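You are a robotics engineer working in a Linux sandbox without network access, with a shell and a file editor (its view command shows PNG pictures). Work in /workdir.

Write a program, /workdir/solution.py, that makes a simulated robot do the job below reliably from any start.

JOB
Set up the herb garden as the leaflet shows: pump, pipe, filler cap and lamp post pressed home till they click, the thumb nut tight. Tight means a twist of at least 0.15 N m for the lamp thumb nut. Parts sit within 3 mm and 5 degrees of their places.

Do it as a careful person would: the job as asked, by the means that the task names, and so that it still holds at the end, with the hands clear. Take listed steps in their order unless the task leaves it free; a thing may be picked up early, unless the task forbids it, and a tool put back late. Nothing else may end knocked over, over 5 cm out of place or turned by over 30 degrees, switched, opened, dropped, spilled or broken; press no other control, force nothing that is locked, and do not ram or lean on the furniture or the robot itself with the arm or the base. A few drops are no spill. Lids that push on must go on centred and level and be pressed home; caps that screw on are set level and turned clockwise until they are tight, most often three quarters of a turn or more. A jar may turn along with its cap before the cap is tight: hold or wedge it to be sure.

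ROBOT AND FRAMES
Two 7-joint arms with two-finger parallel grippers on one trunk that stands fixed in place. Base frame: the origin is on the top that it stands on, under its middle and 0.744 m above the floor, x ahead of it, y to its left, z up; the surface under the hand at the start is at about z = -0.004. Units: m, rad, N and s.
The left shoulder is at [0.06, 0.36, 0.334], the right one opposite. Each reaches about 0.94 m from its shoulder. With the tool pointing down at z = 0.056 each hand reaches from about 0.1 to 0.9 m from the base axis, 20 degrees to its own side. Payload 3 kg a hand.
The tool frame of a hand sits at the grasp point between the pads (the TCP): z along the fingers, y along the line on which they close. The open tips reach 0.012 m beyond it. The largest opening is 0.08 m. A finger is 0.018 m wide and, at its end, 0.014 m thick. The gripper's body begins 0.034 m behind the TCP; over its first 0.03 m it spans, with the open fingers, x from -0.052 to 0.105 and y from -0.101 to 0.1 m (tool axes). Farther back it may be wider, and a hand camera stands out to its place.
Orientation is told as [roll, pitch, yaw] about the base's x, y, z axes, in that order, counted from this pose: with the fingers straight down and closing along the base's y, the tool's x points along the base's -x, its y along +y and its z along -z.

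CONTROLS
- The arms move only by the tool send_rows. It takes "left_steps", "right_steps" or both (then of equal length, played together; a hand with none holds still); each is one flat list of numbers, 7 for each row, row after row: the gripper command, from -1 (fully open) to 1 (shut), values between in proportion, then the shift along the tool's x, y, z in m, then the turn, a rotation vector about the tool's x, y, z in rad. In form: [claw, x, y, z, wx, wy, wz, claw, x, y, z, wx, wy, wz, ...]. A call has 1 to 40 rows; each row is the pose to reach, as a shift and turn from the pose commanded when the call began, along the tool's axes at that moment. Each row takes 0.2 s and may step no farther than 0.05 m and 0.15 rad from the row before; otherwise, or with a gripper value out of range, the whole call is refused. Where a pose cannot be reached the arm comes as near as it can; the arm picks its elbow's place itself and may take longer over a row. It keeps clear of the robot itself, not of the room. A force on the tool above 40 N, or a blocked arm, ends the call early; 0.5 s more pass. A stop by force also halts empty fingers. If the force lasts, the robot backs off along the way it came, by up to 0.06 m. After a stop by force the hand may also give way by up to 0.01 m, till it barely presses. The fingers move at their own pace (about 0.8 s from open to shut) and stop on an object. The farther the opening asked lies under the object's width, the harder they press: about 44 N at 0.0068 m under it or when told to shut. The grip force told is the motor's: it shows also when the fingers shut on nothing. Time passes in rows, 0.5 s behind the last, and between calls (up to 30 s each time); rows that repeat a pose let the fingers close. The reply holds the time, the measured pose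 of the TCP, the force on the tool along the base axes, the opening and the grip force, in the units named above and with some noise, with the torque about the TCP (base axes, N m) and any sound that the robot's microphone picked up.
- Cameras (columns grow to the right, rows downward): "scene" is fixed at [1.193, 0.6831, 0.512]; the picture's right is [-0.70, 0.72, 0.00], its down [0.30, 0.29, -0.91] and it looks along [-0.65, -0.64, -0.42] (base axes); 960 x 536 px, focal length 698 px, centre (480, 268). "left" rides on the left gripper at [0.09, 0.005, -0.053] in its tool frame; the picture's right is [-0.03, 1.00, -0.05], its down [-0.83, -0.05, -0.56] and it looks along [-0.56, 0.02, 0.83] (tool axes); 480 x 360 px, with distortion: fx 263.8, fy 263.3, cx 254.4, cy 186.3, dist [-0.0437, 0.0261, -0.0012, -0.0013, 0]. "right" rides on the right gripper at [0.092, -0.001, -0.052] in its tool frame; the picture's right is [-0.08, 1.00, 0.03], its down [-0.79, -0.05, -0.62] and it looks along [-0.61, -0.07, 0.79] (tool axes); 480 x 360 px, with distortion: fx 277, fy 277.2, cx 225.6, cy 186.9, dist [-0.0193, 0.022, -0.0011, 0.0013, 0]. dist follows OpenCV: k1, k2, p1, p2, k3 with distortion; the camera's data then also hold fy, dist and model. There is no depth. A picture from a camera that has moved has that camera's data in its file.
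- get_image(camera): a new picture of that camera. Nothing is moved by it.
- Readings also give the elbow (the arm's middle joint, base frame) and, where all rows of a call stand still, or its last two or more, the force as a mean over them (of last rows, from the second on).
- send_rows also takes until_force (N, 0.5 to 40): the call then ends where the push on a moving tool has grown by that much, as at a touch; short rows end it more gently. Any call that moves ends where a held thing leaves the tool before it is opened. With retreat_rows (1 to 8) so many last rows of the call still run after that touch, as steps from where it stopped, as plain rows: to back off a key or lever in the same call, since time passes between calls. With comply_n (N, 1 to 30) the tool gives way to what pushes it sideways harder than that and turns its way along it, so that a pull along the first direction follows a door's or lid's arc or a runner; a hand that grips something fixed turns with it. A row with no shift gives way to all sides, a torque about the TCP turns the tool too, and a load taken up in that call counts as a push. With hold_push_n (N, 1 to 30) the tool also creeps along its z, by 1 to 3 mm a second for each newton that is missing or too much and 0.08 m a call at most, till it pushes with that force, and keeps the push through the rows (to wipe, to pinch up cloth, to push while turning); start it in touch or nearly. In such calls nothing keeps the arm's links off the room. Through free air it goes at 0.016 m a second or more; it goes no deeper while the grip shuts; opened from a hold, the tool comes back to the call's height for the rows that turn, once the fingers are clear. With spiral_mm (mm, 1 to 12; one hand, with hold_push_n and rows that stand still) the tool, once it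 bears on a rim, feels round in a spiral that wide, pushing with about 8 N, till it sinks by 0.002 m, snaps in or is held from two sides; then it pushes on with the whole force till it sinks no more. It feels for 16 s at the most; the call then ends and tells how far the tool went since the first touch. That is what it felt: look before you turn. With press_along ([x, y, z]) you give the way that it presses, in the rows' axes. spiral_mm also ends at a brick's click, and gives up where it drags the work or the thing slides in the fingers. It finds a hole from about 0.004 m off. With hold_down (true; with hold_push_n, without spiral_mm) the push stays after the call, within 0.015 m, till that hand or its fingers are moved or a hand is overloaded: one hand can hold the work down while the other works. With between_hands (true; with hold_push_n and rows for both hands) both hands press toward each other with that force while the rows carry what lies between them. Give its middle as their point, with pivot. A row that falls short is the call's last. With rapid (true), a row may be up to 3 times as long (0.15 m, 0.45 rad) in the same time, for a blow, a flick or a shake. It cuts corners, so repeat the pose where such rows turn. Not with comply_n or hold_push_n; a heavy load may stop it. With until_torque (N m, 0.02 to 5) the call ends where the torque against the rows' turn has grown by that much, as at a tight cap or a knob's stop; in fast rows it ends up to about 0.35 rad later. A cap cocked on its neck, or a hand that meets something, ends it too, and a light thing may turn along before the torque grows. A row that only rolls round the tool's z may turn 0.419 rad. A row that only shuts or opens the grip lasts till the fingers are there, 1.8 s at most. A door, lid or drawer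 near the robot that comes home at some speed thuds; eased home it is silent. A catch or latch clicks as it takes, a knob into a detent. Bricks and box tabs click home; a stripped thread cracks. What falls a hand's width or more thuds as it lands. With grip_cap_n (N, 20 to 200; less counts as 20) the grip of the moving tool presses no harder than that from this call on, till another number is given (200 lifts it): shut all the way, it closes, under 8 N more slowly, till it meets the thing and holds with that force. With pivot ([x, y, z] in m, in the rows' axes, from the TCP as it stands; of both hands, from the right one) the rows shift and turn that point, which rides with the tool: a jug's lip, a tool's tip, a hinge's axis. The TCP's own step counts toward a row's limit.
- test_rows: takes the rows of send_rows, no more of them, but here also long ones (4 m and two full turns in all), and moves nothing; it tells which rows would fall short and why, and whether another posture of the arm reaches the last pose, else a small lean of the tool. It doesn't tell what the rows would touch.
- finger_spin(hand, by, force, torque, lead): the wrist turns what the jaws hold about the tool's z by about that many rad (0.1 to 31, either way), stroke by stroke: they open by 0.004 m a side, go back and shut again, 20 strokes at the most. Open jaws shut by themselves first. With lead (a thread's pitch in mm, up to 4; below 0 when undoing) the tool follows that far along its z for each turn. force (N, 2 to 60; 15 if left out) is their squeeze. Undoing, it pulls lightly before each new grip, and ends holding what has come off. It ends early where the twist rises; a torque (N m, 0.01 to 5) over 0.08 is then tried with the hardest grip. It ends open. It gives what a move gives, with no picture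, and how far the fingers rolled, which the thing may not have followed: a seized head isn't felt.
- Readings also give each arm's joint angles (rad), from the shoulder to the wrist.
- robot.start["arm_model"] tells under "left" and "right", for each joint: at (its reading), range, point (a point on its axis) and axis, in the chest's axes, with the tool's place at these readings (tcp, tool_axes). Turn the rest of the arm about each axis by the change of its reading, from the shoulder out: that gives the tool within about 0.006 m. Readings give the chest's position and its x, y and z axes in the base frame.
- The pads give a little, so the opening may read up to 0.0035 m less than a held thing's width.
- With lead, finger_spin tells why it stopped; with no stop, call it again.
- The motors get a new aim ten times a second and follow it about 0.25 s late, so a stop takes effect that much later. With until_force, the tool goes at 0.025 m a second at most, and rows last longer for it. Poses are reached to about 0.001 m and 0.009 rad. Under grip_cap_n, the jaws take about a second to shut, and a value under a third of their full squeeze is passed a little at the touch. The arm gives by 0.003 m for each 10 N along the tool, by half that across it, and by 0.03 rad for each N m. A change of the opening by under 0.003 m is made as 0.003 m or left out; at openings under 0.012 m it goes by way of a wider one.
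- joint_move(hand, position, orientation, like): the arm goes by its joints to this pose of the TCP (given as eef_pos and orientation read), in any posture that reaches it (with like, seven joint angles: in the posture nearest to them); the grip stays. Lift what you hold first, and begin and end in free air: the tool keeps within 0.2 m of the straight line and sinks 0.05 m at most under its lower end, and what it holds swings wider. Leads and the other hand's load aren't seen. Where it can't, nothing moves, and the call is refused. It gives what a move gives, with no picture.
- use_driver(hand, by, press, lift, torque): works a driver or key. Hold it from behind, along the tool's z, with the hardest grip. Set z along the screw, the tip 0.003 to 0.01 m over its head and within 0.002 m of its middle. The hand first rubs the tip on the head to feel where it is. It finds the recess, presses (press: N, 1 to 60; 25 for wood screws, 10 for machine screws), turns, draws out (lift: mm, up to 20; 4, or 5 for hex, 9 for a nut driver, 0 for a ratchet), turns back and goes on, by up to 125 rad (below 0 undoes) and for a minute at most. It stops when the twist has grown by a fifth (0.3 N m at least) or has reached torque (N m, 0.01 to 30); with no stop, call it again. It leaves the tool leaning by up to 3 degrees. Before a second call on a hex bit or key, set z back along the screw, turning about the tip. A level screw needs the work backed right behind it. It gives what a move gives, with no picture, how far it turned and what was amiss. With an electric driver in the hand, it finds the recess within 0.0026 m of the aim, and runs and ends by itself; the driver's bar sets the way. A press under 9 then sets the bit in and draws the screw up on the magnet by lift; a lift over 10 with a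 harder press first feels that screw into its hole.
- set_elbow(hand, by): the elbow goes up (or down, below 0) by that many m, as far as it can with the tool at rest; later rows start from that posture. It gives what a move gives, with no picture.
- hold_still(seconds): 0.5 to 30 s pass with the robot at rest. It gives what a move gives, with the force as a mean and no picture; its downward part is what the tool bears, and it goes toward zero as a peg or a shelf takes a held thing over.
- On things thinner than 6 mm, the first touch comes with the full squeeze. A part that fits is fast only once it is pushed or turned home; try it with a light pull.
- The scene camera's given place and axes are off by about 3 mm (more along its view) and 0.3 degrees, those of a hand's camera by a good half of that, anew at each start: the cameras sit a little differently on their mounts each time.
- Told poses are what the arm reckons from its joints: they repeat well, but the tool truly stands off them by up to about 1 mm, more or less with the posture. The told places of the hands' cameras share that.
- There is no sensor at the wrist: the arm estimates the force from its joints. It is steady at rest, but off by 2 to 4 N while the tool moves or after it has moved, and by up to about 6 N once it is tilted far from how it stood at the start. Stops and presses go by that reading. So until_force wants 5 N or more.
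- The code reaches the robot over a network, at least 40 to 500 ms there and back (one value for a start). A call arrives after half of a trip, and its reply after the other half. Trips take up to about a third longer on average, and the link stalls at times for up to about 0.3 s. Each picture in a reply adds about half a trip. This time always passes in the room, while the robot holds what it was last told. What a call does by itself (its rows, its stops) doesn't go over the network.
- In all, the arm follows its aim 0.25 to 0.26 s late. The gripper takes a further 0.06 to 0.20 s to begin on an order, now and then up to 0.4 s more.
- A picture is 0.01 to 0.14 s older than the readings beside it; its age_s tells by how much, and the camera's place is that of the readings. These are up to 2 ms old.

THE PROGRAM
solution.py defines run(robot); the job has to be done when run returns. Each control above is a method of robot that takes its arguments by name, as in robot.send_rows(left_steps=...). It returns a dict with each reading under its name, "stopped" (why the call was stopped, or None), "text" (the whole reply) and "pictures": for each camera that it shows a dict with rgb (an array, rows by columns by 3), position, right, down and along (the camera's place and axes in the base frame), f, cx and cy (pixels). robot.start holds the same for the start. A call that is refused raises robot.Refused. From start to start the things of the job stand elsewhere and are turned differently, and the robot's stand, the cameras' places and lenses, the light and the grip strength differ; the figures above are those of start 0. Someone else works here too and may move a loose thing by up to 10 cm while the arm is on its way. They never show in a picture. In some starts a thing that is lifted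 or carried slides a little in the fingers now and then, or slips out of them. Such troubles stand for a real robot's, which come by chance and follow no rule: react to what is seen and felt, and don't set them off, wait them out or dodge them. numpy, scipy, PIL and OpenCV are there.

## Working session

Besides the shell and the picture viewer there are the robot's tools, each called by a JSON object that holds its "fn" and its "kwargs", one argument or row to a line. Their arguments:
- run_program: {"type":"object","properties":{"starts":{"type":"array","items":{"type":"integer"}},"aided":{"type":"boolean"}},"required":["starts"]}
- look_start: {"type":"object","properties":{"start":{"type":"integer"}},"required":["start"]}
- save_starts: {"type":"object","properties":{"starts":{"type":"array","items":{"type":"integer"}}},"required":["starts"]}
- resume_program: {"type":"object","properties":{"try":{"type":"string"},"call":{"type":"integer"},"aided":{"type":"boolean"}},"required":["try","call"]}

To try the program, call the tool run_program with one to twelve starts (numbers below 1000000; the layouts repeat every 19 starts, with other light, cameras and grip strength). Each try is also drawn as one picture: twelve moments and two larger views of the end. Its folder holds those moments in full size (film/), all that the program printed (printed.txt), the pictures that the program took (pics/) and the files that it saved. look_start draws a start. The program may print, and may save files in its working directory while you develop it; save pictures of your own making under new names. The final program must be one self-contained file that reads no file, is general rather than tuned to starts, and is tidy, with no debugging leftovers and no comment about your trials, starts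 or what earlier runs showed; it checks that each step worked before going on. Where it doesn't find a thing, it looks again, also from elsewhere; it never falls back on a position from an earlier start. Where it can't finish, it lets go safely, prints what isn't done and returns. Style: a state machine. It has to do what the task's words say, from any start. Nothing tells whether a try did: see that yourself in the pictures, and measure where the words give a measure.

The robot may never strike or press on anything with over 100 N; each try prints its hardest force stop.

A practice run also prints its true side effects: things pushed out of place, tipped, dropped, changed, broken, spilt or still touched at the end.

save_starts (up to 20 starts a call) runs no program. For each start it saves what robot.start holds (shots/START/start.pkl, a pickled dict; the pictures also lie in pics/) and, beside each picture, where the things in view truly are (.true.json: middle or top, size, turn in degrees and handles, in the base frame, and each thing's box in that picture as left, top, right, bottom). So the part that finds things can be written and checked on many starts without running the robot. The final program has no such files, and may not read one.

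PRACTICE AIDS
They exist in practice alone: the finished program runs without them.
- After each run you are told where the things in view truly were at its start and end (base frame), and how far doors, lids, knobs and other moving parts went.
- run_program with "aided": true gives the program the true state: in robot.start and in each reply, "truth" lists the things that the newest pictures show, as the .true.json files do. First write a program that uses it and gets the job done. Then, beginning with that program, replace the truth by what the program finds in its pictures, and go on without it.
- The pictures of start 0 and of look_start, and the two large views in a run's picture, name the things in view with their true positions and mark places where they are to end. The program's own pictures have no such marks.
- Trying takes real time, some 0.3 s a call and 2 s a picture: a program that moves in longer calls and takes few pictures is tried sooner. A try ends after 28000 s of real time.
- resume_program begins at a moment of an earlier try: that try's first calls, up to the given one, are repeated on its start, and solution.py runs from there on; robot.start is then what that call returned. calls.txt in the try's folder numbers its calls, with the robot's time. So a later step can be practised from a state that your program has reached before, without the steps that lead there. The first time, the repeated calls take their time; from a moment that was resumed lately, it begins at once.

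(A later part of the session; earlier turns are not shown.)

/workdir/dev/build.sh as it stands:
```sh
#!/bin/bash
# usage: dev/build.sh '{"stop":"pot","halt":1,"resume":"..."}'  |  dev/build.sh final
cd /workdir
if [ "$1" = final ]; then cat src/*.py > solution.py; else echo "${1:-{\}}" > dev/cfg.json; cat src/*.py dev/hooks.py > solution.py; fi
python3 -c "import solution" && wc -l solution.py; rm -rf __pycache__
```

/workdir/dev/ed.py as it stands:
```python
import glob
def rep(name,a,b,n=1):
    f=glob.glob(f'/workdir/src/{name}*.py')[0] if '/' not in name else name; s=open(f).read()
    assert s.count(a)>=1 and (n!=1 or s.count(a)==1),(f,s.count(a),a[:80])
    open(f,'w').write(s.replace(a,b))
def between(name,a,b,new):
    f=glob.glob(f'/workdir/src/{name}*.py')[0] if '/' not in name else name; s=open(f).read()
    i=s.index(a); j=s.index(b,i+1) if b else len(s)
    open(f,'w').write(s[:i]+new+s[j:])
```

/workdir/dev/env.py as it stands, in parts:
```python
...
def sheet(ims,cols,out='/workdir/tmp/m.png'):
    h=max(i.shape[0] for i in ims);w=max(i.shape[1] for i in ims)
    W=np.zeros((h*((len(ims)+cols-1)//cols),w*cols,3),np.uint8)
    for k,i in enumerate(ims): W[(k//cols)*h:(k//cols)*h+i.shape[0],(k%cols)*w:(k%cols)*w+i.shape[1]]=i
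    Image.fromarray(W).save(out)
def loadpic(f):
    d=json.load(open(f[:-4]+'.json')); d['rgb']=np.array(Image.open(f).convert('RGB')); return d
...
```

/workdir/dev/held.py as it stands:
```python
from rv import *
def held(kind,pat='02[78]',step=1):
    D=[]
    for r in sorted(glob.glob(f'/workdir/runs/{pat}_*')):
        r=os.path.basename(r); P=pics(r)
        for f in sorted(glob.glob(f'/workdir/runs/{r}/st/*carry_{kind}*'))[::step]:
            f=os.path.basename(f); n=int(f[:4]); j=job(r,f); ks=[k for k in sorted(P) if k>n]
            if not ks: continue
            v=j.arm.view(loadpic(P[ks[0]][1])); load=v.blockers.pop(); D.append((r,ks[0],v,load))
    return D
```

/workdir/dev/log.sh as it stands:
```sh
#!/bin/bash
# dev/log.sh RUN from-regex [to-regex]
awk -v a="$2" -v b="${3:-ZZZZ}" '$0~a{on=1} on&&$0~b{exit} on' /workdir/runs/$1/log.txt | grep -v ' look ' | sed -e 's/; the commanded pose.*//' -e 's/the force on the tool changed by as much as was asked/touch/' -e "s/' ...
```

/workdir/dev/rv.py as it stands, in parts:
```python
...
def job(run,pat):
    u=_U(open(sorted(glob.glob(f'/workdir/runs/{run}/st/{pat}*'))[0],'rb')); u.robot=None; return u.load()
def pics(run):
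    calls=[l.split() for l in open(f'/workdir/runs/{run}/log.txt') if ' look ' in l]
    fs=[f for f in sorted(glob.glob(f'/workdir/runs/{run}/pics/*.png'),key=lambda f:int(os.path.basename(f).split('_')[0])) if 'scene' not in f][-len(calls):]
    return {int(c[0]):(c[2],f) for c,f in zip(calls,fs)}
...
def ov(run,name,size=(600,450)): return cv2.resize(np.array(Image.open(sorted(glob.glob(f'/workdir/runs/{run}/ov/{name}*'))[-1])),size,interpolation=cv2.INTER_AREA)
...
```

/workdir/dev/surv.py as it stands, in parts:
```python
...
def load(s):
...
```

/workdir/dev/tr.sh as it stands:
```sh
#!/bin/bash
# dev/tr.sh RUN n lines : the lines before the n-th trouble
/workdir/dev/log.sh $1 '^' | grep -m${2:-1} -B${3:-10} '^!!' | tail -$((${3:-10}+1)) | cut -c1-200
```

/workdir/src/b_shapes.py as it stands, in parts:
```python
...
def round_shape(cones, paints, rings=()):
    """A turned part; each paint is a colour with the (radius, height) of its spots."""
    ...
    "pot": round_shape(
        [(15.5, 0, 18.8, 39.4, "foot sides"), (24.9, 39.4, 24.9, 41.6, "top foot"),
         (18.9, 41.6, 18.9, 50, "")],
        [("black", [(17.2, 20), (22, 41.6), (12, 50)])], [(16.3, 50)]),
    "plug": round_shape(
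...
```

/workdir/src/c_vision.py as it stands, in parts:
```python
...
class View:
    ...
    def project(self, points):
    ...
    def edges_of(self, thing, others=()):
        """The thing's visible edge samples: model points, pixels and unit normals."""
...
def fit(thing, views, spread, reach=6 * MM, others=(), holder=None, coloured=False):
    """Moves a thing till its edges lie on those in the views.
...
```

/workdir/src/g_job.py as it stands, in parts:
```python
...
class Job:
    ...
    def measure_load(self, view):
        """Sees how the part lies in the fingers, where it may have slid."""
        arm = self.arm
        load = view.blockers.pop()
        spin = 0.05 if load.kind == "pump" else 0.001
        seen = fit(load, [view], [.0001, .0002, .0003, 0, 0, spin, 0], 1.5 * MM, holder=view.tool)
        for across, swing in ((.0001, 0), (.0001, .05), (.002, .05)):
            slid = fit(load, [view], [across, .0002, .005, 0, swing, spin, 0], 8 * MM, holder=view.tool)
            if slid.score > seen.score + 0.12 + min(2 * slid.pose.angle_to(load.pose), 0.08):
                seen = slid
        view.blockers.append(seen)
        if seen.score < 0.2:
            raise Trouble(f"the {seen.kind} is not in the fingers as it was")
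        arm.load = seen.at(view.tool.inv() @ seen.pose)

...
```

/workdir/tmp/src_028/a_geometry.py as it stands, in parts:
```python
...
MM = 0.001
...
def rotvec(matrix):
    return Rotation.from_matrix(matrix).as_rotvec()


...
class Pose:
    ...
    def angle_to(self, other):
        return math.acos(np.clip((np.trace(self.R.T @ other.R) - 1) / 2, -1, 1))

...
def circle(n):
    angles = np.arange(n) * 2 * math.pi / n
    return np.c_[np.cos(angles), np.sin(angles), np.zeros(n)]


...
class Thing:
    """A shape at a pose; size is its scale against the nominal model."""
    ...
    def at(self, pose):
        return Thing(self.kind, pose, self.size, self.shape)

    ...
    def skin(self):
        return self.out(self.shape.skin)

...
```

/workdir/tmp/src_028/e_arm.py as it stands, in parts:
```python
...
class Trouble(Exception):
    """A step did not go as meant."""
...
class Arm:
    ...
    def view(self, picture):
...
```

```bash
cd /workdir && cat > tmp/p.py <<'E'
from ed import *
rep('b','''        [(15.5, 0, 18.8, 39.4, "foot sides"), (24.9, 39.4, 24.9, 41.6, "top foot"),
         (18.9, 41.6, 18.9, 50, "")],
        [("black", [(17.2, 20), (22, 41.6), (12, 50)])], [(16.3, 50)]),''','''        [(14.9, 0, 17.9, 39.4, "foot sides"), (24.3, 39.4, 24.3, 41.6, "top foot"),
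         (18.65, 41.6, 18.65, 49.8, "top")],
        [("black", [(16.5, 20), (22, 41.6), (12, 49.8)])], [(16.1, 49.8)]),''')
rep('g','((.0001, 0), (.0001, .05), (.002, .05))','((.0001, 0), (.002, 0), (.0001, .05), (.002, .05))')
E
dev/py tmp/p.py; cat > tmp/t.py <<'E'
from held import *
for kind in ('pot','plug','dome','pipe','pump','cap','gauge','nut'):
  D=held(kind,step=2)
  for name,sp in (('tight',[.0001,.0002,.0003,0,0,.001,0]),('free',[.001,.0002,.001,0,.05,.001,0])):
    o=[]
    for r,n,v,l in D:
        q=fit(l,[v],sp,3*MM,holder=v.tool)
        o.append([q.score,*((q.pose.p-l.pose.p)@v.tool.R*1e3),(rotvec(q.pose.R@l.pose.R.T)@v.tool.R)[1]*57.3])
    a=np.array(o); print(kind,len(a),name,a.mean(0),a.std(0),a[:,0].min().round(2))
E
time dev/py tmp/t.py
```

```text
pot 25 tight [ 0.65  0.01 -0.03 -0.02 -0.  ] [0.05 0.04 0.07 0.34 0.  ] 0.56
pot 25 free [ 0.67 -0.02 -0.03 -0.09 -0.22] [0.06 0.32 0.08 0.38 0.16] 0.57
plug 20 tight [ 0.42  0.    0.01  0.05 -0.  ] [0.05 0.01 0.14 0.14 0.  ] 0.31
plug 20 free [ 0.47 -0.59  0.01  0.42 -0.69] [0.04 0.53 0.15 0.58 0.57] 0.4
dome 25 tight [ 0.59 -0.   -0.   -0.05  0.  ] [0.11 0.02 0.05 0.21 0.  ] 0.17
dome 25 free [ 0.62 -0.09 -0.01 -0.1  -0.05] [0.06 0.36 0.04 0.18 0.65] 0.5
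pipe 12 tight [ 0.67 -0.   -0.04 -0.11  0.  ] [0.04 0.03 0.11 0.29 0.  ] 0.61
pipe 12 free [ 0.69  0.1  -0.04 -0.16  0.3 ] [0.03 0.35 0.11 0.36 0.27] 0.63
pump 12 tight [ 0.64 -0.05 -0.02 -0.18 -0.  ] [0.15 0.06 0.13 0.32 0.  ] 0.35
pump 12 free [ 0.75 -0.41 -0.03 -0.09 -0.01] [0.05 0.45 0.13 1.06 0.28] 0.66
cap 3 tight [ 0.49  0.    0.   -0.05 -0.  ] [0.01 0.02 0.05 0.13 0.  ] 0.48
cap 3 free [ 0.52  0.16 -0.   -0.2  -0.22] [0.01 0.14 0.05 0.15 0.37] 0.51
gauge 3 tight [ 0.65 -0.01 -0.   -0.04 -0.  ] [0.03 0.01 0.1  0.05 0.  ] 0.62
gauge 3 free [ 0.69 -0.87 -0.01 -0.13 -0.75] [0.04 0.19 0.09 0.06 0.17] 0.66
nut 3 tight [ 0.29 -0.02 -0.   -0.27 -0.  ] [0.06 0.01 0.01 0.14 0.  ] 0.2
nut 3 free [ 0.47 -0.09  0.   -0.75  2.76] [0.05 0.08 0.02 0.18 0.42] 0.4
real	0m3.790s
user	0m3.680s
sys	0m0.221s
```

```bash
cd /workdir && cat >> dev/held.py <<'E'
def crop(v,th,others=(),hh=None,n=360,gamma=1):
    px=v.project(th.skin()); c=(px.min(0)+px.max(0))/2; hh=hh or (px.max(0)-px.min(0)).max()*.6; k=n/2/hh
    M=np.array([[k,0,n/2-k*c[0]],[0,k,n/2-k*c[1]]]); im=cv2.warpAffine(v.rgb,M,(n,n),flags=cv2.INTER_CUBIC)
    im=(255*(im/255)**gamma).astype(np.uint8)
    for p in v.edges_of(th,others)[1]: cv2.circle(im,tuple((M@[*p,1]).round().astype(int).tolist()),1,(255,0,255),-1)
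    return im
E
cat > tmp/t.py <<'E'
from held import *
ims=[]
for kind,st in (('nut',1),('cap',1),('plug',4)):
  for r,n,v,l in held(kind,step=st)[:3]: ims.append(crop(v,l,gamma=.6,n=330))
sheet(ims,3)
E
dev/py tmp/t.py
```

```text
(no output)
```

View /workdir/tmp/m.png

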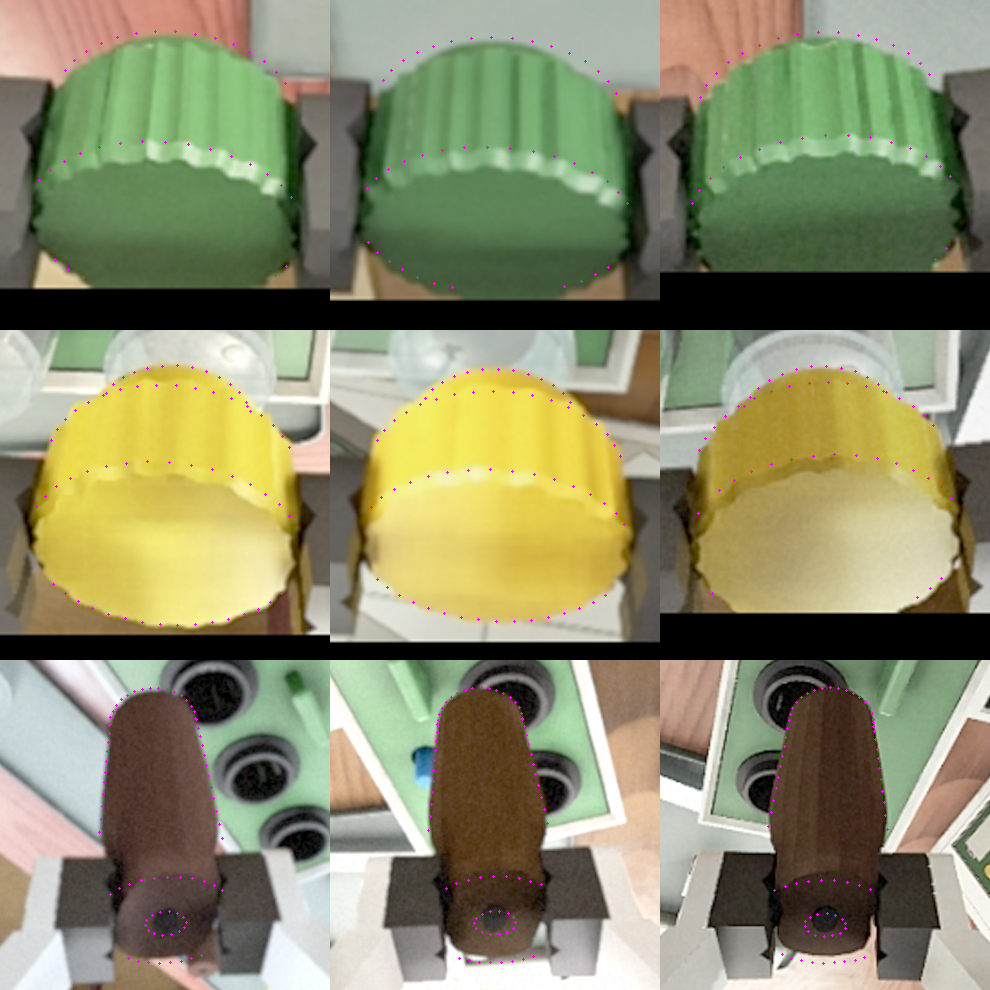

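```bash
cd /workdir && cat > tmp/t.py <<'E'
from held import *
D=held('nut'); A=[]
for r in ('027_start34','027_start38','027_start39'):
    f=os.path.basename(sorted(glob.glob(f'/workdir/runs/{r}/st/*grasp_nut*'))[-1]); n=int(f[:4]); j=job(r,f); P=pics(r)
    A.append(([j.arm.view(loadpic(P[k][1])) for k in sorted(P) if k<=n][-2:],j.part))
for p in ((13.8,2.7,13.8,15.4),(13.3,3.5,13.3,15.2),(13.4,3.3,13.4,15.4),(13.2,3,13.2,15.4),(13.2,3,13,15.4),(13.2,3,13.6,15)):
    s=round_shape([(10,0,10,2.7,""),(13.6,3.7,13.6,14.4,"sides")],[],[p[:2],p[2:]]); s.solids=s.solids[:1]+round_shape([(p[0],p[1],p[2],p[3])],[]).solids; o=[]
    for r,n,v,l in D:
        l=Thing('nut',l.pose,l.size,s); q=fit(l,[v],[.001,.0002,.001,0,.05,.001,0],3*MM,holder=v.tool)
        o.append([fit(l,[v],[.0001,.0002,.0003,0,0,.001,0],1.5*MM,holder=v.tool).score,q.score,*((q.pose.p-l.pose.p)@v.tool.R*1e3),(rotvec(q.pose.R@l.pose.R.T)@v.tool.R)[1]*57.3])
    b=[]
    for vs,t in A:
        q=fit(Thing('nut',t.pose,t.size,s),vs,[.01,.01,.001,0,0,.1,0],3*MM); b.append([q.score,*((q.pose.p-t.pose.p)@vs[-1].tool.R*1e3)])
    print(p,np.mean(o,0),np.mean(b,0))
E
dev/py tmp/t.py
```

```text
(13.8, 2.7, 13.8, 15.4) [ 0.29  0.47 -0.09  0.   -0.75  2.76] [ 0.51  0.02  0.02 -0.05]
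(13.3, 3.5, 13.3, 15.2) [ 0.3   0.34  0.38 -0.   -0.81  1.36] [ 0.5   0.2   0.64 -0.3 ]
(13.4, 3.3, 13.4, 15.4) [ 0.32  0.4   0.52 -0.02 -0.94  2.56] [ 0.51  0.13  0.62 -0.18]
(13.2, 3, 13.2, 15.4) [ 0.32  0.42  0.32 -0.01 -0.7   0.86] [ 0.5   0.33  0.64 -0.44]
(13.2, 3, 13, 15.4) [ 0.3   0.43  0.47 -0.02 -0.88  1.83] [ 0.47  0.51  0.63 -0.57]
(13.2, 3, 13.6, 15) [ 0.35  0.37  0.5   0.01 -0.91  2.33] [ 0.51 -0.13  0.66 -0.18]
```

```bash
cd /workdir && cat > tmp/p.py <<'E'
from ed import *
between('g','        seen = fit(load, [view], [.0001, .0002, .0003','        arm.load = seen.at(view.tool','''        seen = fit(load, [view], [.0001, .0002, .0003, 0, 0, spin, 0], 1.5 * MM, holder=view.tool)
        swings = [0] if load.kind == "nut" else [0, .05]  # the knurl is too vague to tell a swing
        slides = [fit(load, [view], [across, .0002, .005, 0, swing, spin, 0], 8 * MM, holder=view.tool)
                  for swing in swings for across in (.0001, .002)]
        for slid in slides:
            if slid.score > seen.score + 0.12 + min(2 * slid.pose.angle_to(load.pose), 0.08):
                seen = slid
        view.blockers.append(seen)
        if max(thing.score for thing in (seen, *slides)) < 0.18:
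            raise Trouble(f"the {seen.kind} is not in the fingers as it was")
''')
E
dev/py tmp/p.py; dev/py dev/plan.py 0 && dev/build.sh '{"halt":4}'
```

```text
0 35s pipe:0l/c/z42/g0/t0.0 no plug is to be seen post:2l/h/z136/g2/t0.0
1938 solution.py
```

{"fn": "run_program", "kwargs": {
  "starts": [33,35,36,37,40,42,48,50],
  "aided": true
}}

```text
start 33: the program ran to its end; ended at 266 s after 165 calls; force stops 0; side effects: hg pump is still touched; picture: runs/029_start33/film.png
truly, at the start (base frame, m): herb garden tank middle [0.504, -0.056, 0.039], turned 83.0 degrees; planting deck middle [0.6, -0.436, 0.016], turned 0.0 degrees; net pot middle [0.688, -0.1, 0.027], turned -49.0 degrees; seed plug middle [0.69, -0.255, 0.032]; sprouting dome middle [0.719, -0.31, 0.021], turned -81.0 degrees; net pot middle [0.555, -0.332, 0.027], turned -48.0 degrees; seed plug middle [0.622, -0.269, 0.032]; sprouting dome middle [0.667, -0.008, 0.021], turned -140.0 degrees; net pot middle [0.707, 0.313, 0.027], turned -131.0 degrees; seed plug middle [0.733, 0.242, 0.032]; sprouting dome middle [0.687, -0.168, 0.021], turned -5.0 degrees; net pot middle [0.472, -0.306, 0.027], turned -151.0 degrees; seed plug middle [0.455, -0.216, 0.038]; sprouting dome middle [0.677, 0.053, 0.021], turned -73.0 degrees; water gauge middle [0.525, -0.252, 0.04], turned -41.0 degrees; grow lamp middle [0.539, 0.305, 0.012], turned -180.0 degrees
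truly, at the end (base frame, m): herb garden tank middle [0.504, -0.056, 0.039], turned 83.0 degrees; planting deck middle [0.6, -0.436, 0.016], turned 0.0 degrees; net pot middle [0.688, -0.1, 0.027], turned -49.0 degrees; seed plug middle [0.69, -0.255, 0.032]; sprouting dome middle [0.719, -0.31, 0.021], turned -81.0 degrees; net pot middle [0.555, -0.332, 0.027], turned -48.0 degrees; seed plug middle [0.622, -0.269, 0.032]; sprouting dome middle [0.667, -0.008, 0.021], turned -140.0 degrees; net pot middle [0.707, 0.313, 0.027], turned -131.0 degrees; seed plug middle [0.733, 0.242, 0.032]; sprouting dome middle [0.687, -0.168, 0.021], turned -5.0 degrees; net pot middle [0.472, -0.306, 0.027], turned -151.0 degrees; seed plug middle [0.455, -0.216, 0.038]; sprouting dome middle [0.677, 0.053, 0.021], turned -73.0 degrees; water gauge middle [0.525, -0.252, 0.04], turned -41.0 degrees; grow lamp middle [0.539, 0.305, 0.012], turned -180.0 degrees
hand_over: the fingers did not close on the pump
hand_over: the fingers did not close on the pump
hand_over: the fingers did not close on the pump
hand_over: the fingers did not close on the pump

start 35: the program ran to its end; ended at 710 s after 544 calls; force stops 0; side effects: none; picture: runs/029_start35/film.png
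truly, at the start (base frame, m): herb garden tank middle [0.411, -0.02, 0.03], turned 74.0 degrees; planting deck middle [0.425, -0.405, 0.009], turned -12.0 degrees; net pot middle [0.554, -0.163, 0.02], turned -177.0 degrees; seed plug middle [0.588, -0.278, 0.024]; sprouting dome middle [0.597, -0.334, 0.013], turned 143.0 degrees; net pot middle [0.449, -0.3, 0.019], turned 121.0 degrees; seed plug middle [0.525, -0.261, 0.024]; sprouting dome middle [0.618, -0.055, 0.014], turned -51.0 degrees; net pot middle [0.611, 0.328, 0.019], turned -171.0 degrees; seed plug middle [0.428, -0.242, 0.024]; sprouting dome middle [0.584, -0.101, 0.014], turned 149.0 degrees; net pot middle [0.635, 0.001, 0.02], turned -153.0 degrees; seed plug middle [0.303, -0.221, 0.02]; sprouting dome middle [0.275, -0.297, 0.01], turned -15.0 degrees; water gauge middle [0.747, 0.184, 0.027], turned 133.0 degrees; grow lamp middle [0.539, 0.231, 0.006], turned -110.0 degrees
truly, at the end (base frame, m): herb garden tank middle [0.41, -0.02, 0.03], turned 74.0 degrees; planting deck middle [0.425, -0.025, 0.073], turned 74.0 degrees; net pot middle [0.437, -0.059, 0.052], turned -103.0 degrees; seed plug middle [0.421, -0.118, 0.06]; sprouting dome middle [0.421, -0.118, 0.086], turned 178.0 degrees; net pot middle [0.421, -0.118, 0.052], turned 91.0 degrees; seed plug middle [0.437, -0.059, 0.06]; sprouting dome middle [0.471, 0.056, 0.086], turned -52.0 degrees; net pot middle [0.472, 0.056, 0.052], turned 173.0 degrees; seed plug middle [0.456, -0.002, 0.06]; sprouting dome middle [0.456, -0.002, 0.086], turned 133.0 degrees; net pot middle [0.456, -0.002, 0.052], turned 145.0 degrees; seed plug middle [0.472, 0.055, 0.061]; sprouting dome middle [0.275, -0.297, 0.01], turned -15.0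 degrees; water gauge middle [0.747, 0.184, 0.027], turned 133.0 degrees; grow lamp middle [0.539, 0.231, 0.006], turned -110.0 degrees
approach: the dome is out of reach
approach: the dome is out of reach
approach: the dome is out of reach
approach: the dome is out of reach

start 36: the program ran to its end; ended at 1039 s after 535 calls; force stops 0; side effects: none; picture: runs/029_start36/film.png
truly, at the start (base frame, m): herb garden tank middle [0.474, -0.003, 0.04], turned 87.0 degrees; planting deck middle [0.477, -0.381, 0.016], turned -11.0 degrees; net pot middle [0.456, -0.262, 0.028], turned -162.0 degrees; seed plug middle [0.644, -0.253, 0.033]; sprouting dome middle [0.596, -0.238, 0.021], turned 19.0 degrees; net pot middle [0.658, -0.117, 0.028], turned 52.0 degrees; seed plug middle [0.611, -0.305, 0.033]; sprouting dome middle [0.531, -0.276, 0.021], turned -45.0 degrees; net pot middle [0.393, -0.247, 0.028], turned 137.0 degrees; seed plug middle [0.69, 0.184, 0.033]; sprouting dome middle [0.675, 0.031, 0.021], turned 170.0 degrees; net pot middle [0.686, 0.095, 0.028], turned 63.0 degrees; seed plug middle [0.295, -0.183, 0.029]; sprouting dome middle [0.675, -0.056, 0.021], turned -17.0 degrees; water gauge middle [0.548, -0.216, 0.041], turned 59.0 degrees; grow lamp middle [0.512, 0.357, 0.013], turned 175.0 degrees
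truly, at the end (base frame, m): herb garden tank middle [0.474, -0.003, 0.04], turned 87.0 degrees; planting deck middle [0.491, -0.004, 0.087], turned 87.0 degrees; net pot middle [0.512, -0.106, 0.064], turned 166.0 degrees; seed plug middle [0.513, -0.038, 0.073]; sprouting dome middle [0.512, -0.038, 0.101], turned 16.0 degrees; net pot middle [0.518, 0.029, 0.064], turned 20.0 degrees; seed plug middle [0.512, -0.106, 0.073]; sprouting dome middle [0.512, -0.106, 0.101], turned -48.0 degrees; net pot middle [0.513, -0.038, 0.064], turned -120.0 degrees; seed plug middle [0.52, 0.095, 0.073]; sprouting dome middle [0.52, 0.095, 0.101], turned 152.0 degrees; net pot middle [0.52, 0.095, 0.064], turned 92.0 degrees; seed plug middle [0.518, 0.029, 0.073]; sprouting dome middle [0.518, 0.03, 0.101], turned -18.0 degrees; water gauge middle [0.451, -0.117, 0.058], turned 41.0 degrees; grow lamp middle [0.463, -0.003, 0.235], turned 87.0 degrees
grasp: the post has slipped out

start 37: the program ran to its end; ended at 272 s after 164 calls; force stops 0; side effects: hg pump is still touched; picture: runs/029_start37/film.png
truly, at the start (base frame, m): herb garden tank middle [0.55, -0.021, 0.037], turned -86.0 degrees; planting deck middle [0.669, -0.418, 0.015], turned 14.0 degrees; net pot middle [0.722, -0.098, 0.026], turned -45.0 degrees; seed plug middle [0.739, -0.233, 0.031]; sprouting dome middle [0.746, -0.297, 0.02], turned 28.0 degrees; net pot middle [0.679, -0.019, 0.026], turned -8.0 degrees; seed plug middle [0.683, -0.228, 0.031]; sprouting dome middle [0.65, 0.377, 0.02], turned 168.0 degrees; net pot middle [0.574, -0.338, 0.026], turned 128.0 degrees; seed plug middle [0.575, -0.265, 0.031]; sprouting dome middle [0.515, -0.348,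 0.02], turned 131.0 degrees; net pot middle [0.648, 0.114, 0.026], turned 160.0 degrees; seed plug middle [0.43, -0.16, 0.027]; sprouting dome middle [0.69, 0.057, 0.02], turned 66.0 degrees; water gauge middle [0.675, 0.284, 0.038], turned -7.0 degrees; grow lamp middle [0.473, 0.359, 0.012], turned -52.0 degrees
truly, at the end (base frame, m): herb garden tank middle [0.55, -0.021, 0.037], turned -86.0 degrees; planting deck middle [0.669, -0.418, 0.015], turned 14.0 degrees; net pot middle [0.722, -0.098, 0.026], turned -45.0 degrees; seed plug middle [0.739, -0.233, 0.031]; sprouting dome middle [0.746, -0.297, 0.02], turned 28.0 degrees; net pot middle [0.679, -0.019, 0.026], turned -8.0 degrees; seed plug middle [0.683, -0.228, 0.031]; sprouting dome middle [0.65, 0.377, 0.02], turned 168.0 degrees; net pot middle [0.574, -0.338, 0.026], turned 128.0 degrees; seed plug middle [0.575, -0.265, 0.031]; sprouting dome middle [0.515, -0.348, 0.02], turned 131.0 degrees; net pot middle [0.648, 0.114, 0.026], turned 160.0 degrees; seed plug middle [0.43, -0.16, 0.027]; sprouting dome middle [0.69, 0.057, 0.02], turned 66.0 degrees; water gauge middle [0.675, 0.284, 0.038], turned -7.0 degrees; grow lamp middle [0.473, 0.359, 0.012], turned -52.0 degrees
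hand_over: the fingers did not close on the pump
hand_over: the fingers did not close on the pump
hand_over: the fingers did not close on the pump
hand_over: the fingers did not close on the pump

start 40: the program ran to its end; ended at 1024 s after 579 calls; force stops 0; side effects: none; picture: runs/029_start40/film.png
truly, at the start (base frame, m): herb garden tank middle [0.491, -0.118, 0.032], turned 88.0 degrees; planting deck middle [0.551, -0.501, 0.012], turned -12.0 degrees; net pot middle [0.675, -0.184, 0.022], turned -20.0 degrees; seed plug middle [0.701, -0.342, 0.026]; sprouting dome middle [0.689, -0.396, 0.016], turned -142.0 degrees; net pot middle [0.543, -0.384, 0.022], turned 25.0 degrees; seed plug middle [0.609, -0.321, 0.026]; sprouting dome middle [0.687, -0.117, 0.016], turned -177.0 degrees; net pot middle [0.632, -0.237, 0.022], turned -52.0 degrees; seed plug middle [0.524, -0.334, 0.026]; sprouting dome middle [0.606, -0.379, 0.016], turned -95.0 degrees; net pot middle [0.732, -0.05, 0.022], turned 90.0 degrees; seed plug middle [0.419, -0.358, 0.026]; sprouting dome middle [0.35, -0.415, 0.012], turned 88.0 degrees; water gauge middle [0.713, 0.135, 0.033], turned -54.0 degrees; grow lamp middle [0.555, 0.231, 0.008], turned 172.0 degrees
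truly, at the end (base frame, m): herb garden tank middle [0.485, -0.119, 0.032], turned 84.0 degrees; planting deck middle [0.499, -0.12, 0.074], turned 84.0 degrees; net pot middle [0.523, -0.092, 0.053], turned -55.0 degrees; seed plug middle [0.518, -0.151, 0.062]; sprouting dome middle [0.517, -0.152, 0.087], turned -88.0 degrees; net pot middle [0.512, -0.211, 0.053], turned 4.0 degrees; seed plug middle [0.528, -0.034, 0.062]; sprouting dome middle [0.528, -0.034, 0.087], turned -153.0 degrees; net pot middle [0.518, -0.151, 0.053], turned -100.0 degrees; seed plug middle [0.523, -0.092, 0.062]; sprouting dome middle [0.522, -0.093, 0.087], turned -70.0 degrees; net pot middle [0.528, -0.034, 0.053], turned 144.0 degrees; seed plug middle [0.512, -0.211, 0.062]; sprouting dome middle [0.512, -0.211, 0.087], turned 38.0 degrees; water gauge middle [0.458, -0.218, 0.048], turned -135.0 degrees; grow lamp middle [0.475, -0.12, 0.205], turned 83.0 degrees
approach: the nut is gone
check: the nut does not sit in its place
choose: there is no way to take the nut
choose: there is no way to take the nut

start 42: the program ran to its end; ended at 886 s after 552 calls; force stops 0; side effects: none; picture: runs/029_start42/film.png
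truly, at the start (base frame, m): herb garden tank middle [0.393, -0.02, 0.032], turned 74.0 degrees; planting deck middle [0.419, -0.422, 0.012], turned 157.0 degrees; net pot middle [0.517, -0.193, 0.021], turned -105.0 degrees; seed plug middle [0.57, -0.289, 0.026]; sprouting dome middle [0.565, -0.121, 0.016], turned -128.0 degrees; net pot middle [0.535, -0.36, 0.022], turned -177.0 degrees; seed plug middle [0.444, -0.288, 0.026]; sprouting dome middle [0.474, -0.331, 0.016], turned -78.0 degrees; net pot middle [0.559, -0.059, 0.021], turned -26.0 degrees; seed plug middle [0.425, -0.255, 0.026]; sprouting dome middle [0.39, -0.311, 0.016], turned -124.0 degrees; net pot middle [0.32, -0.276, 0.022], turned 128.0 degrees; seed plug middle [0.284, -0.181, 0.022]; sprouting dome middle [0.589, 0.002, 0.016], turned 57.0 degrees; water gauge middle [0.666, 0.116, 0.032], turned -171.0 degrees; grow lamp middle [0.549, 0.296, 0.008], turned 171.0 degrees
truly, at the end (base frame, m): herb garden tank middle [0.393, -0.02, 0.032], turned 74.0 degrees; planting deck middle [0.407, -0.023, 0.073], turned 74.0 degrees; net pot middle [0.435, 0.0, 0.052], turned -18.0 degrees; seed plug middle [0.403, -0.112, 0.061]; sprouting dome middle [0.435, -0.001, 0.085], turned -144.0 degrees; net pot middle [0.403, -0.113, 0.052], turned -99.0 degrees; seed plug middle [0.419, -0.057, 0.061]; sprouting dome middle [0.402, -0.113, 0.085], turned -49.0 degrees; net pot middle [0.451, 0.056, 0.052], turned -13.0 degrees; seed plug middle [0.435, 0.0, 0.061]; sprouting dome middle [0.419, -0.058, 0.085], turned -96.0 degrees; net pot middle [0.419, -0.057, 0.052], turned -157.0 degrees; seed plug middle [0.451, 0.056, 0.061]; sprouting dome middle [0.451, 0.057, 0.085], turned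 130.0 degrees; water gauge middle [0.35, -0.109, 0.048], turned -143.0 degrees; grow lamp middle [0.549, 0.296, 0.008], turned 171.0 degrees
grasp: the fingers met something above the pipe
carry: the deck is not where it was
carry: the deck is not where it was
choose: there is no way to take the post

start 48: the program ran to its end; ended at 81 s after 44 calls; force stops 0; side effects: hg sponge0 is still touched; picture: runs/029_start48/film.png
truly, at the start (base frame, m): herb garden tank middle [0.435, -0.045, 0.04], turned 109.0 degrees; planting deck middle [0.611, -0.398, 0.016], turned 11.0 degrees; net pot middle [0.582, 0.291, 0.028], turned 9.0 degrees; seed plug middle [0.701, -0.197, 0.033]; sprouting dome middle [0.685, -0.264, 0.021], turned -56.0 degrees; net pot middle [0.467, -0.324, 0.028], turned 123.0 degrees; seed plug middle [0.596, -0.23, 0.033]; sprouting dome middle [0.553, -0.304, 0.021], turned 18.0 degrees; net pot middle [0.636, 0.044, 0.028], turned -156.0 degrees; seed plug middle [0.517, -0.228, 0.033]; sprouting dome middle [0.691, -0.111, 0.021], turned -9.0 degrees; net pot middle [0.654, 0.113, 0.028], turned -53.0 degrees; seed plug middle [0.474, -0.257, 0.033]; sprouting dome middle [0.691, -0.02, 0.021], turned -6.0 degrees; water gauge middle [0.651, 0.271, 0.041], turned -171.0 degrees; grow lamp middle [0.436, 0.316, 0.013], turned -164.0 degrees
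truly, at the end (base frame, m): herb garden tank middle [0.435, -0.045, 0.04], turned 109.0 degrees; planting deck middle [0.611, -0.398, 0.016], turned 11.0 degrees; net pot middle [0.582, 0.291, 0.028], turned 9.0 degrees; seed plug middle [0.702, -0.196, 0.032]; sprouting dome middle [0.685, -0.264, 0.021], turned -56.0 degrees; net pot middle [0.467, -0.324, 0.028], turned 123.0 degrees; seed plug middle [0.596, -0.23, 0.033]; sprouting dome middle [0.553, -0.304, 0.021], turned 18.0 degrees; net pot middle [0.636, 0.044, 0.028], turned -156.0 degrees; seed plug middle [0.517, -0.228, 0.033]; sprouting dome middle [0.691, -0.111, 0.021], turned -9.0 degrees; net pot middle [0.654, 0.113, 0.028], turned -53.0 degrees; seed plug middle [0.474, -0.257, 0.033]; sprouting dome middle [0.691, -0.02, 0.021], turned -6.0 degrees; water gauge middle [0.651, 0.271, 0.041], turned -171.0 degrees; grow lamp middle [0.436, 0.316, 0.013], turned -164.0 degrees
grasp: the right hand fell short: out of reach
recover: the right hand fell short: out of reach
recover: the right hand fell short: out of reach
recover: the right hand fell short: out of reach

start 50: the program ran to its end; ended at 976 s after 515 calls; force stops 0; side effects: none; picture: runs/029_start50/film.png
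truly, at the start (base frame, m): herb garden tank middle [0.446, -0.133, 0.034], turned 88.0 degrees; planting deck middle [0.532, -0.523, 0.012], turned -11.0 degrees; net pot middle [0.669, -0.233, 0.022], turned 77.0 degrees; seed plug middle [0.666, -0.369, 0.027]; sprouting dome middle [0.661, -0.027, 0.016], turned -51.0 degrees; net pot middle [0.659, -0.161, 0.022], turned 132.0 degrees; seed plug middle [0.607, -0.37, 0.027]; sprouting dome middle [0.594, -0.436, 0.016], turned -47.0 degrees; net pot middle [0.529, -0.416, 0.022], turned 126.0 degrees; seed plug middle [0.495, 0.123, 0.028]; sprouting dome middle [0.68, -0.097, 0.016], turned 69.0 degrees; net pot middle [0.673, -0.436, 0.022], turned 10.0 degrees; seed plug middle [0.335, -0.357, 0.023]; sprouting dome middle [0.353, -0.448, 0.012], turned 75.0 degrees; water gauge middle [0.543, -0.354, 0.035], turned -166.0 degrees; grow lamp middle [0.509, 0.24, 0.008], turned 173.0 degrees
truly, at the end (base frame, m): herb garden tank middle [0.445, -0.134, 0.034], turned 88.0 degrees; planting deck middle [0.46, -0.135, 0.079], turned 88.0 degrees; net pot middle [0.484, -0.103, 0.057], turned 45.0 degrees; seed plug middle [0.481, -0.168, 0.066]; sprouting dome middle [0.486, -0.041, 0.093], turned -39.0 degrees; net pot middle [0.487, -0.04, 0.057], turned -155.0 degrees; seed plug middle [0.478, -0.231, 0.066]; sprouting dome middle [0.481, -0.168, 0.093], turned -19.0 degrees; net pot middle [0.481, -0.168, 0.057], turned 93.0 degrees; seed plug middle [0.487, -0.041, 0.066]; sprouting dome middle [0.484, -0.104, 0.093], turned 66.0 degrees; net pot middle [0.478, -0.231, 0.057], turned 7.0 degrees; seed plug middle [0.484, -0.103, 0.066]; sprouting dome middle [0.477, -0.232, 0.093], turned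 103.0 degrees; water gauge middle [0.423, -0.242, 0.052], turned 162.0 degrees; grow lamp middle [0.435, -0.135, 0.22], turned 87.0 degrees
```

```bash
cd /workdir && dev/tr.sh 029_start33 1 17; echo; dev/tr.sh 029_start37 1 7; echo; dev/tr.sh 029_start48 2 16; echo; dev/tr.sh 029_start35 1 3
```

```text
GRASP pump call 28 t61 wall145
    choice right cost6.8 hand_over w46.6 open54 gc2.7 tool(645.6,-331.3,29.2) polar(0.05,0.59,0.03,0.26,0.02,0.88)
  29 t64 R n3  p(646.6,-341.2,62.9) F(0,2,1) w54.0 g0.1
  30 t66 R n9 {uf: 6} p(644.9,-331.5,29.3) F(-1,-1,-0) w54.0 g0.1
  31 t68 R n2 {grip_cap_n: 200} p(645.0,-331.5,29.4) F(-1,0,-1) w46.7 g39
  32 t69 R n2 {grip_cap_n: 200} p(645.0,-331.5,29.4) F(-1,0,-1) w46.7 g39
  33 t70 R n4  p(644.8,-331.7,78.8) F(-0,-0,-3) w46.7 g39
HAND_OVER pump call 33 t70 wall156
  34 t74 R n16  p(518.8,-15.2,346.0) F(0,-2,-2) w46.7 g39
  35 t77 L n13  p(519.6,122.5,440.2) F(-0,-1,-0) w60.0 g0.1
  36 t78 L n3  p(519.1,90.8,416.2) F(2,-1,1) w60.0 g0.1
    fit hand_over pump s0.41 d(2.1,0,-1.1) a(0,-0.2,0.1) -> p(518.7,-25.1,326.3) tilt52.0
  38 t80 L n4  p(519.7,67.1,361.1) F(0,0,1) w60.0 g0.1
    fit hand_over pump s0.43 d(-0.4,-0.2,0.3) a(-0.2,0.4,-0.1) -> p(519.0,-24.8,326.5) tilt52.3
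  40 t81 L n3  p(519.2,41.3,377.5) F(-0,-1,-2) w25.8 g0
  41 t83 L n8 {uf: 6} p(518.9,18.4,360.0) F(-1,1,1) w25.8 g0.2
  42 t84 L n2 {grip_cap_n: 200} p(518.9,18.4,360.1) F(-0,1,2) w0.0 g30
!! TROUBLE the fingers did not close on the pump

  36 t82 L n3  p(520.0,74.6,430.0) F(-2,0,2) w59.8 g0
    fit hand_over pump s0.41 d(0.8,-0.1,-2.0) a(0.2,1.4,-0.1) -> p(520.2,-14.1,318.4) tilt39.0
  38 t83 L n4  p(520.1,68.4,371.0) F(-2,1,0) w59.8 g0.1
    fit hand_over pump s0.37 d(-1.5,0,-0.1) a(0.1,-1.2,-0.1) -> p(520.3,-12.5,319.3) tilt37.8
  40 t85 L n3  p(520.3,38.1,383.7) F(1,-0,0) w24.8 g0
  41 t87 L n8 {uf: 6} p(519.9,19.5,361.1) F(0,-1,1) w24.8 g0.1
  42 t88 L n2 {grip_cap_n: 200} p(519.8,19.5,361.1) F(0,-1,1) w0.0 g27
!! TROUBLE the fingers did not close on the pump

CHOOSE pump call 22 t26 wall113
APPROACH pump call 22 t26 wall116
  24 t59 R n10  p(594.7,-321.5,174.9) F(-0,1,0) w66.0 g0
    fit settle pump s0.65 d(0.7,0.2,-0.1) a(-0.2,0,-1.9) -> p(614.6,-272.9,18.8) tilt89.8
  27 t62 R n7  p(617.0,-301.8,79.9) F(1,1,2) w59.1 g0
    fit settle pump s0.58 d(1.9,1.0,-2.4) a(-0.4,0.4,-0.2) -> p(612.9,-273.5,18.7) tilt89.5
GRASP pump call 28 t62 wall143
    choice right cost33.4 set_aside w52.2 open59 gc9.3 tool(637.0,-287.1,20.3) polar(0.13,0.58,0.02,-0.68,1.13,-0.25)
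  29 t66 R n13  p(654.6,-273.3,38.2) F(-0,-2,2) w59.1 g0.1 >> right hand out of reach, approached as far as the arm can: row 11 (row 11: the arm is stretched; short by 0.007 m and 0.14 rad)
!! TROUBLE the right hand fell short: out of reach
RECOVER pump call 29 t66 wall147
  30 t67 Ljoint_move n0  p(440.1,579.8,310.5) F(-1,-0,0) w80.1 g0
  31 t68 L n2  p(440.1,579.8,310.5) F(-1,-0,0) w80.1 g0
  32 t69 Rjoint_move n0  p(654.7,-273.3,38.1) F(0,-2,2) w59.1 g0.1
  33 t70 R n2  p(654.8,-273.2,38.1) F(-0,-2,2) w68.1 g0.1
  34 t71 R n4  p(655.3,-271.8,39.7) F(-0,-2,2) w68.1 g0 >> right hand out of reach, approached as far as the arm can: row 1 (row 1: the arm is stretched; short by 0.01 m and 0.0 rad)
!! TROUBLE the right hand fell short: out of reach

  385 test right hand would fall short: row 4, 5, 6, 7 (row 4: the arm would meet the robots body; short by 0.016 m and 0.087 rad; another posture of the arm reaches the 
  386 test right hand would fall short: row 4, 5, 6, 7 (row 4: the arm would meet the robots body; short by 0.033 m and 0.14 rad; another posture of the arm reaches the l
  387 test right hand would fall short: row 4, 5, 6, 7 (row 4: the arm would meet the robots body; short by 0.012 m and 0.052 rad; another posture of the arm reaches the 
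!! TROUBLE the dome is out of reach
```

```bash
cd /workdir && cat > tmp/t.py <<'E'
from rv import *
S=(560,420)
sheet([ov('029_start33','0028_pump',S),ov('029_start33','0037_pump',S),ov('029_start37','0028_pump',S),ov('029_start37','0037_pump',S),ov('029_start48','0025_pump',S),ov('029_start48','0028_pump',S)],2)
E
dev/py tmp/t.py
```

```text
(no output)
```

View /workdir/tmp/m.png

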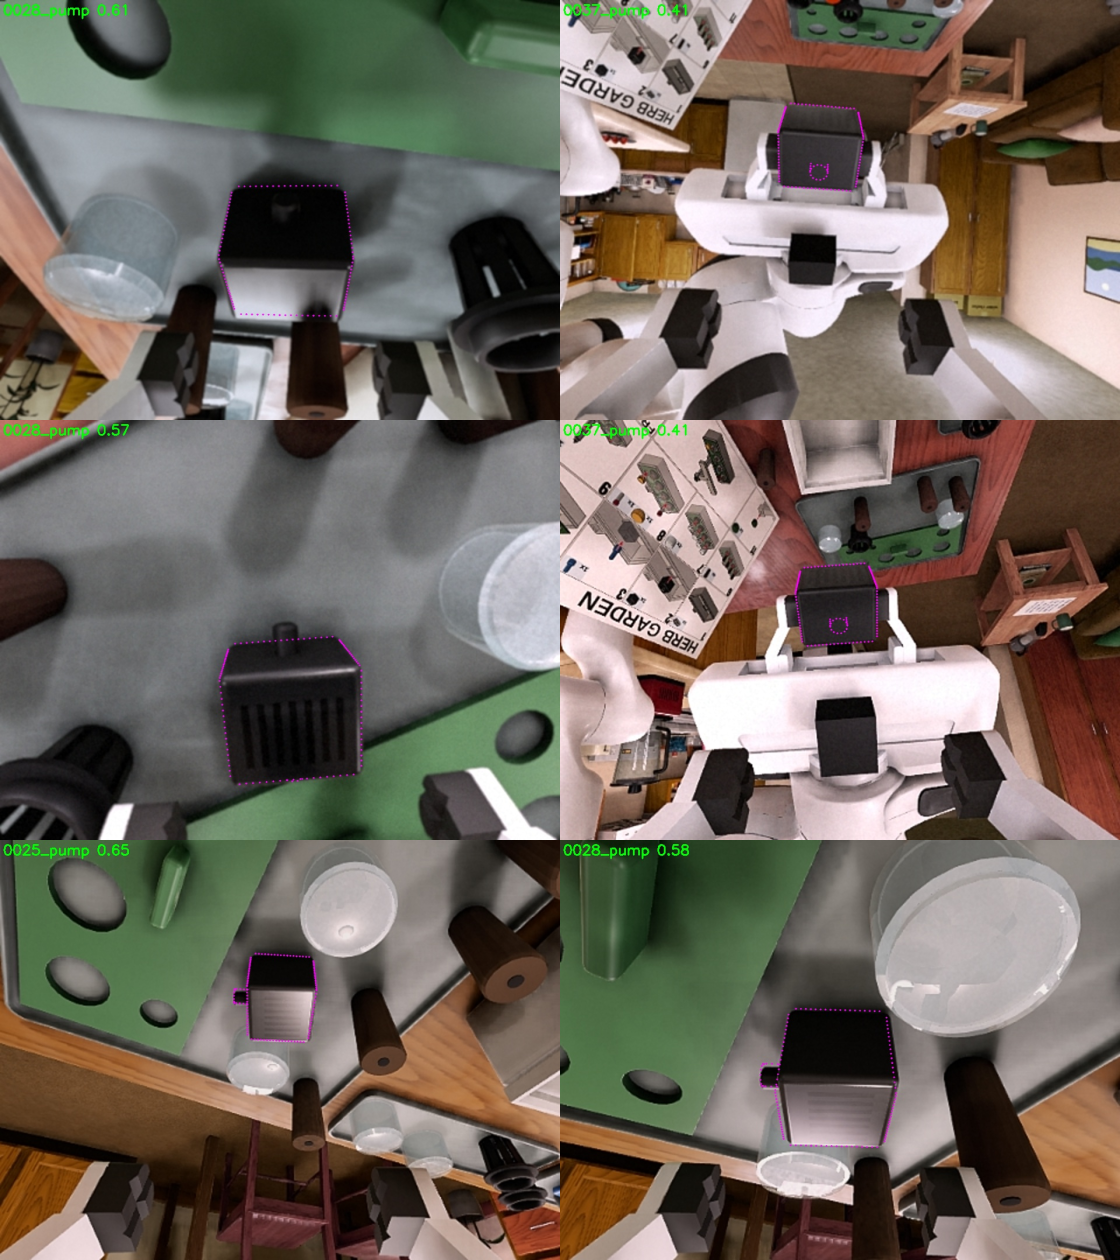

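```bash
cd /workdir && grep ' test ' runs/029_start35/log.txt | sed 's/right hand would fall short: //; s/the arm would meet the robot.s body/BODY/; s/; another.*//' | head -28 | cut -c1-90 | awk 'NR%3==1'; for r in runs/02[789]_*; do echo -n "$(grep -c ' test ' $r/log.txt) "; done; echo; dev/log.sh 029_start40 'GRASP nut' 'RECOVER nut call 5[4-9]' | tail -32 | cut -c1-230
```

```text
  363 test row 6, 7 (row 6: BODY; short by 0.039 m and 0.0 rad
  366 test row 6, 7 (row 6: BODY; short by 0.12 m and 0.0 rad
  369 test row 6, 7 (row 6: BODY; short by 0.131 m and 0.0 rad; no clear posture reaches t
  372 test row 5, 6, 7 (row 5: BODY; short by 0.062 m and 0.297 rad
  375 test row 5, 6, 7 (row 5: BODY; short by 0.062 m and 0.0 rad
  378 test row 5, 6, 7 (row 5: BODY; short by 0.064 m and 0.506 rad
  381 test row 5, 6, 7 (row 5: BODY; short by 0.03 m and 0.209 rad
  384 test row 5, 6, 7 (row 5: BODY; short by 0.049 m and 0.227 rad
  387 test row 4, 5, 6, 7 (row 4: BODY; short by 0.012 m and 0.052 rad
  416 test row 6, 7 (row 6: BODY; short by 0.039 m and 0.0 rad
0 0 0 0 0 0 1 0 0 0 0 0 0 100 0 0 0 3 0 0 
  518 t882 Ljoint_move n0  p(424.3,-113.1,234.4) F(2,0,1) w40.6 g0
  519 t949 Lfinger_spin n0 {by: np.float64(23.8744010357508), torque: 0.25, lead: 1.25} p(424.4,-113.1,230.7) F(2,1,1) w39.8 g0 >> fingers rolled: 13.596 strokes: 7 stopped: the twist at the wrist rose to the torque asked for
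  520 t950 Ljoint_move n0  p(424.4,-113.1,230.7) F(2,1,1) w39.8 g0.1
CHECK nut call 520 t950 wall1722
  521 t951 L n2  p(424.4,-113.1,230.7) F(2,1,1) w45.9 g0.1
  522 t952 L n4  p(424.4,-112.6,281.1) F(1,2,2) w45.9 g0.1
    fit check nut s0.11 d(-0.3,0.3,0) a(0,0,0) -> p(430.7,-114.2,214.3)
  524 t954 L n2  p(424.4,-112.6,280.8) F(1,2,2) w79.8 g0
  525 t956 L n9  p(425.9,-118.6,331.2) F(1,2,2) w79.8 g0
    fit check nut s0.11 d(0.7,0.1,0) a(0,0,0) -> p(431.7,-114.3,214.4)
!! TROUBLE the nut does not sit in its place
RECOVER nut call 526 t956 wall1727
  527 t958 Ljoint_move n0  p(425.8,-118.6,331.1) F(1,2,2) w79.8 g0.1
  528 t959 L n2  p(425.8,-118.6,331.1) F(1,2,2) w79.8 g0
  529 t960 L n4  p(425.2,-117.6,401.5) F(2,-0,0) w79.8 g0
  530 t961 Rjoint_move n0  p(439.5,-579.4,309.6) F(1,-0,-1) w80.1 g0.1
  531 t962 R n2  p(439.5,-579.3,309.6) F(0,0,-1) w80.1 g0
SURVEY nut call 531 t962 wall1731
  532 t966 L n15  p(448.8,420.2,310.3) F(0,0,1) w79.8 g0.1
  534 t968 L n5  p(679.8,420.2,309.7) F(-0,-0,1) w79.8 g0.1
  536 t970 L n6  p(679.9,140.5,310.1) F(0,3,-0) w79.8 g0
  538 t973 L n5  p(480.6,119.1,309.9) F(1,1,2) w79.8 g0.1
  540 t975 L n4  p(420.2,249.8,310.8) F(1,-0,0) w79.8 g0.1
  542 t977 L n7  p(440.1,580.1,310.7) F(0,1,3) w79.8 g0
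  543 t979 R n5  p(450.4,-419.2,310.4) F(1,-1,-2) w80.1 g0.2
  545 t981 R n5  p(679.5,-421.6,310.3) F(1,-1,-3) w80.1 g0
  547 t984 R n6  p(680.3,-141.4,310.4) F(1,-0,-3) w80.1 g0
  549 t987 R n5  p(480.6,-119.2,310.3) F(0,-1,-3) w80.1 g0.1
  551 t988 R n4  p(419.8,-249.6,309.9) F(2,-2,-3) w80.1 g0.1
    size 0.944 table -5.6 missing {nut: 1} (2.1,1.0,-2.0) (-2.6,1.5,-0.9)
CHOOSE nut call 552 t988 wall1754
!! TROUBLE there is no way to take the nut
```

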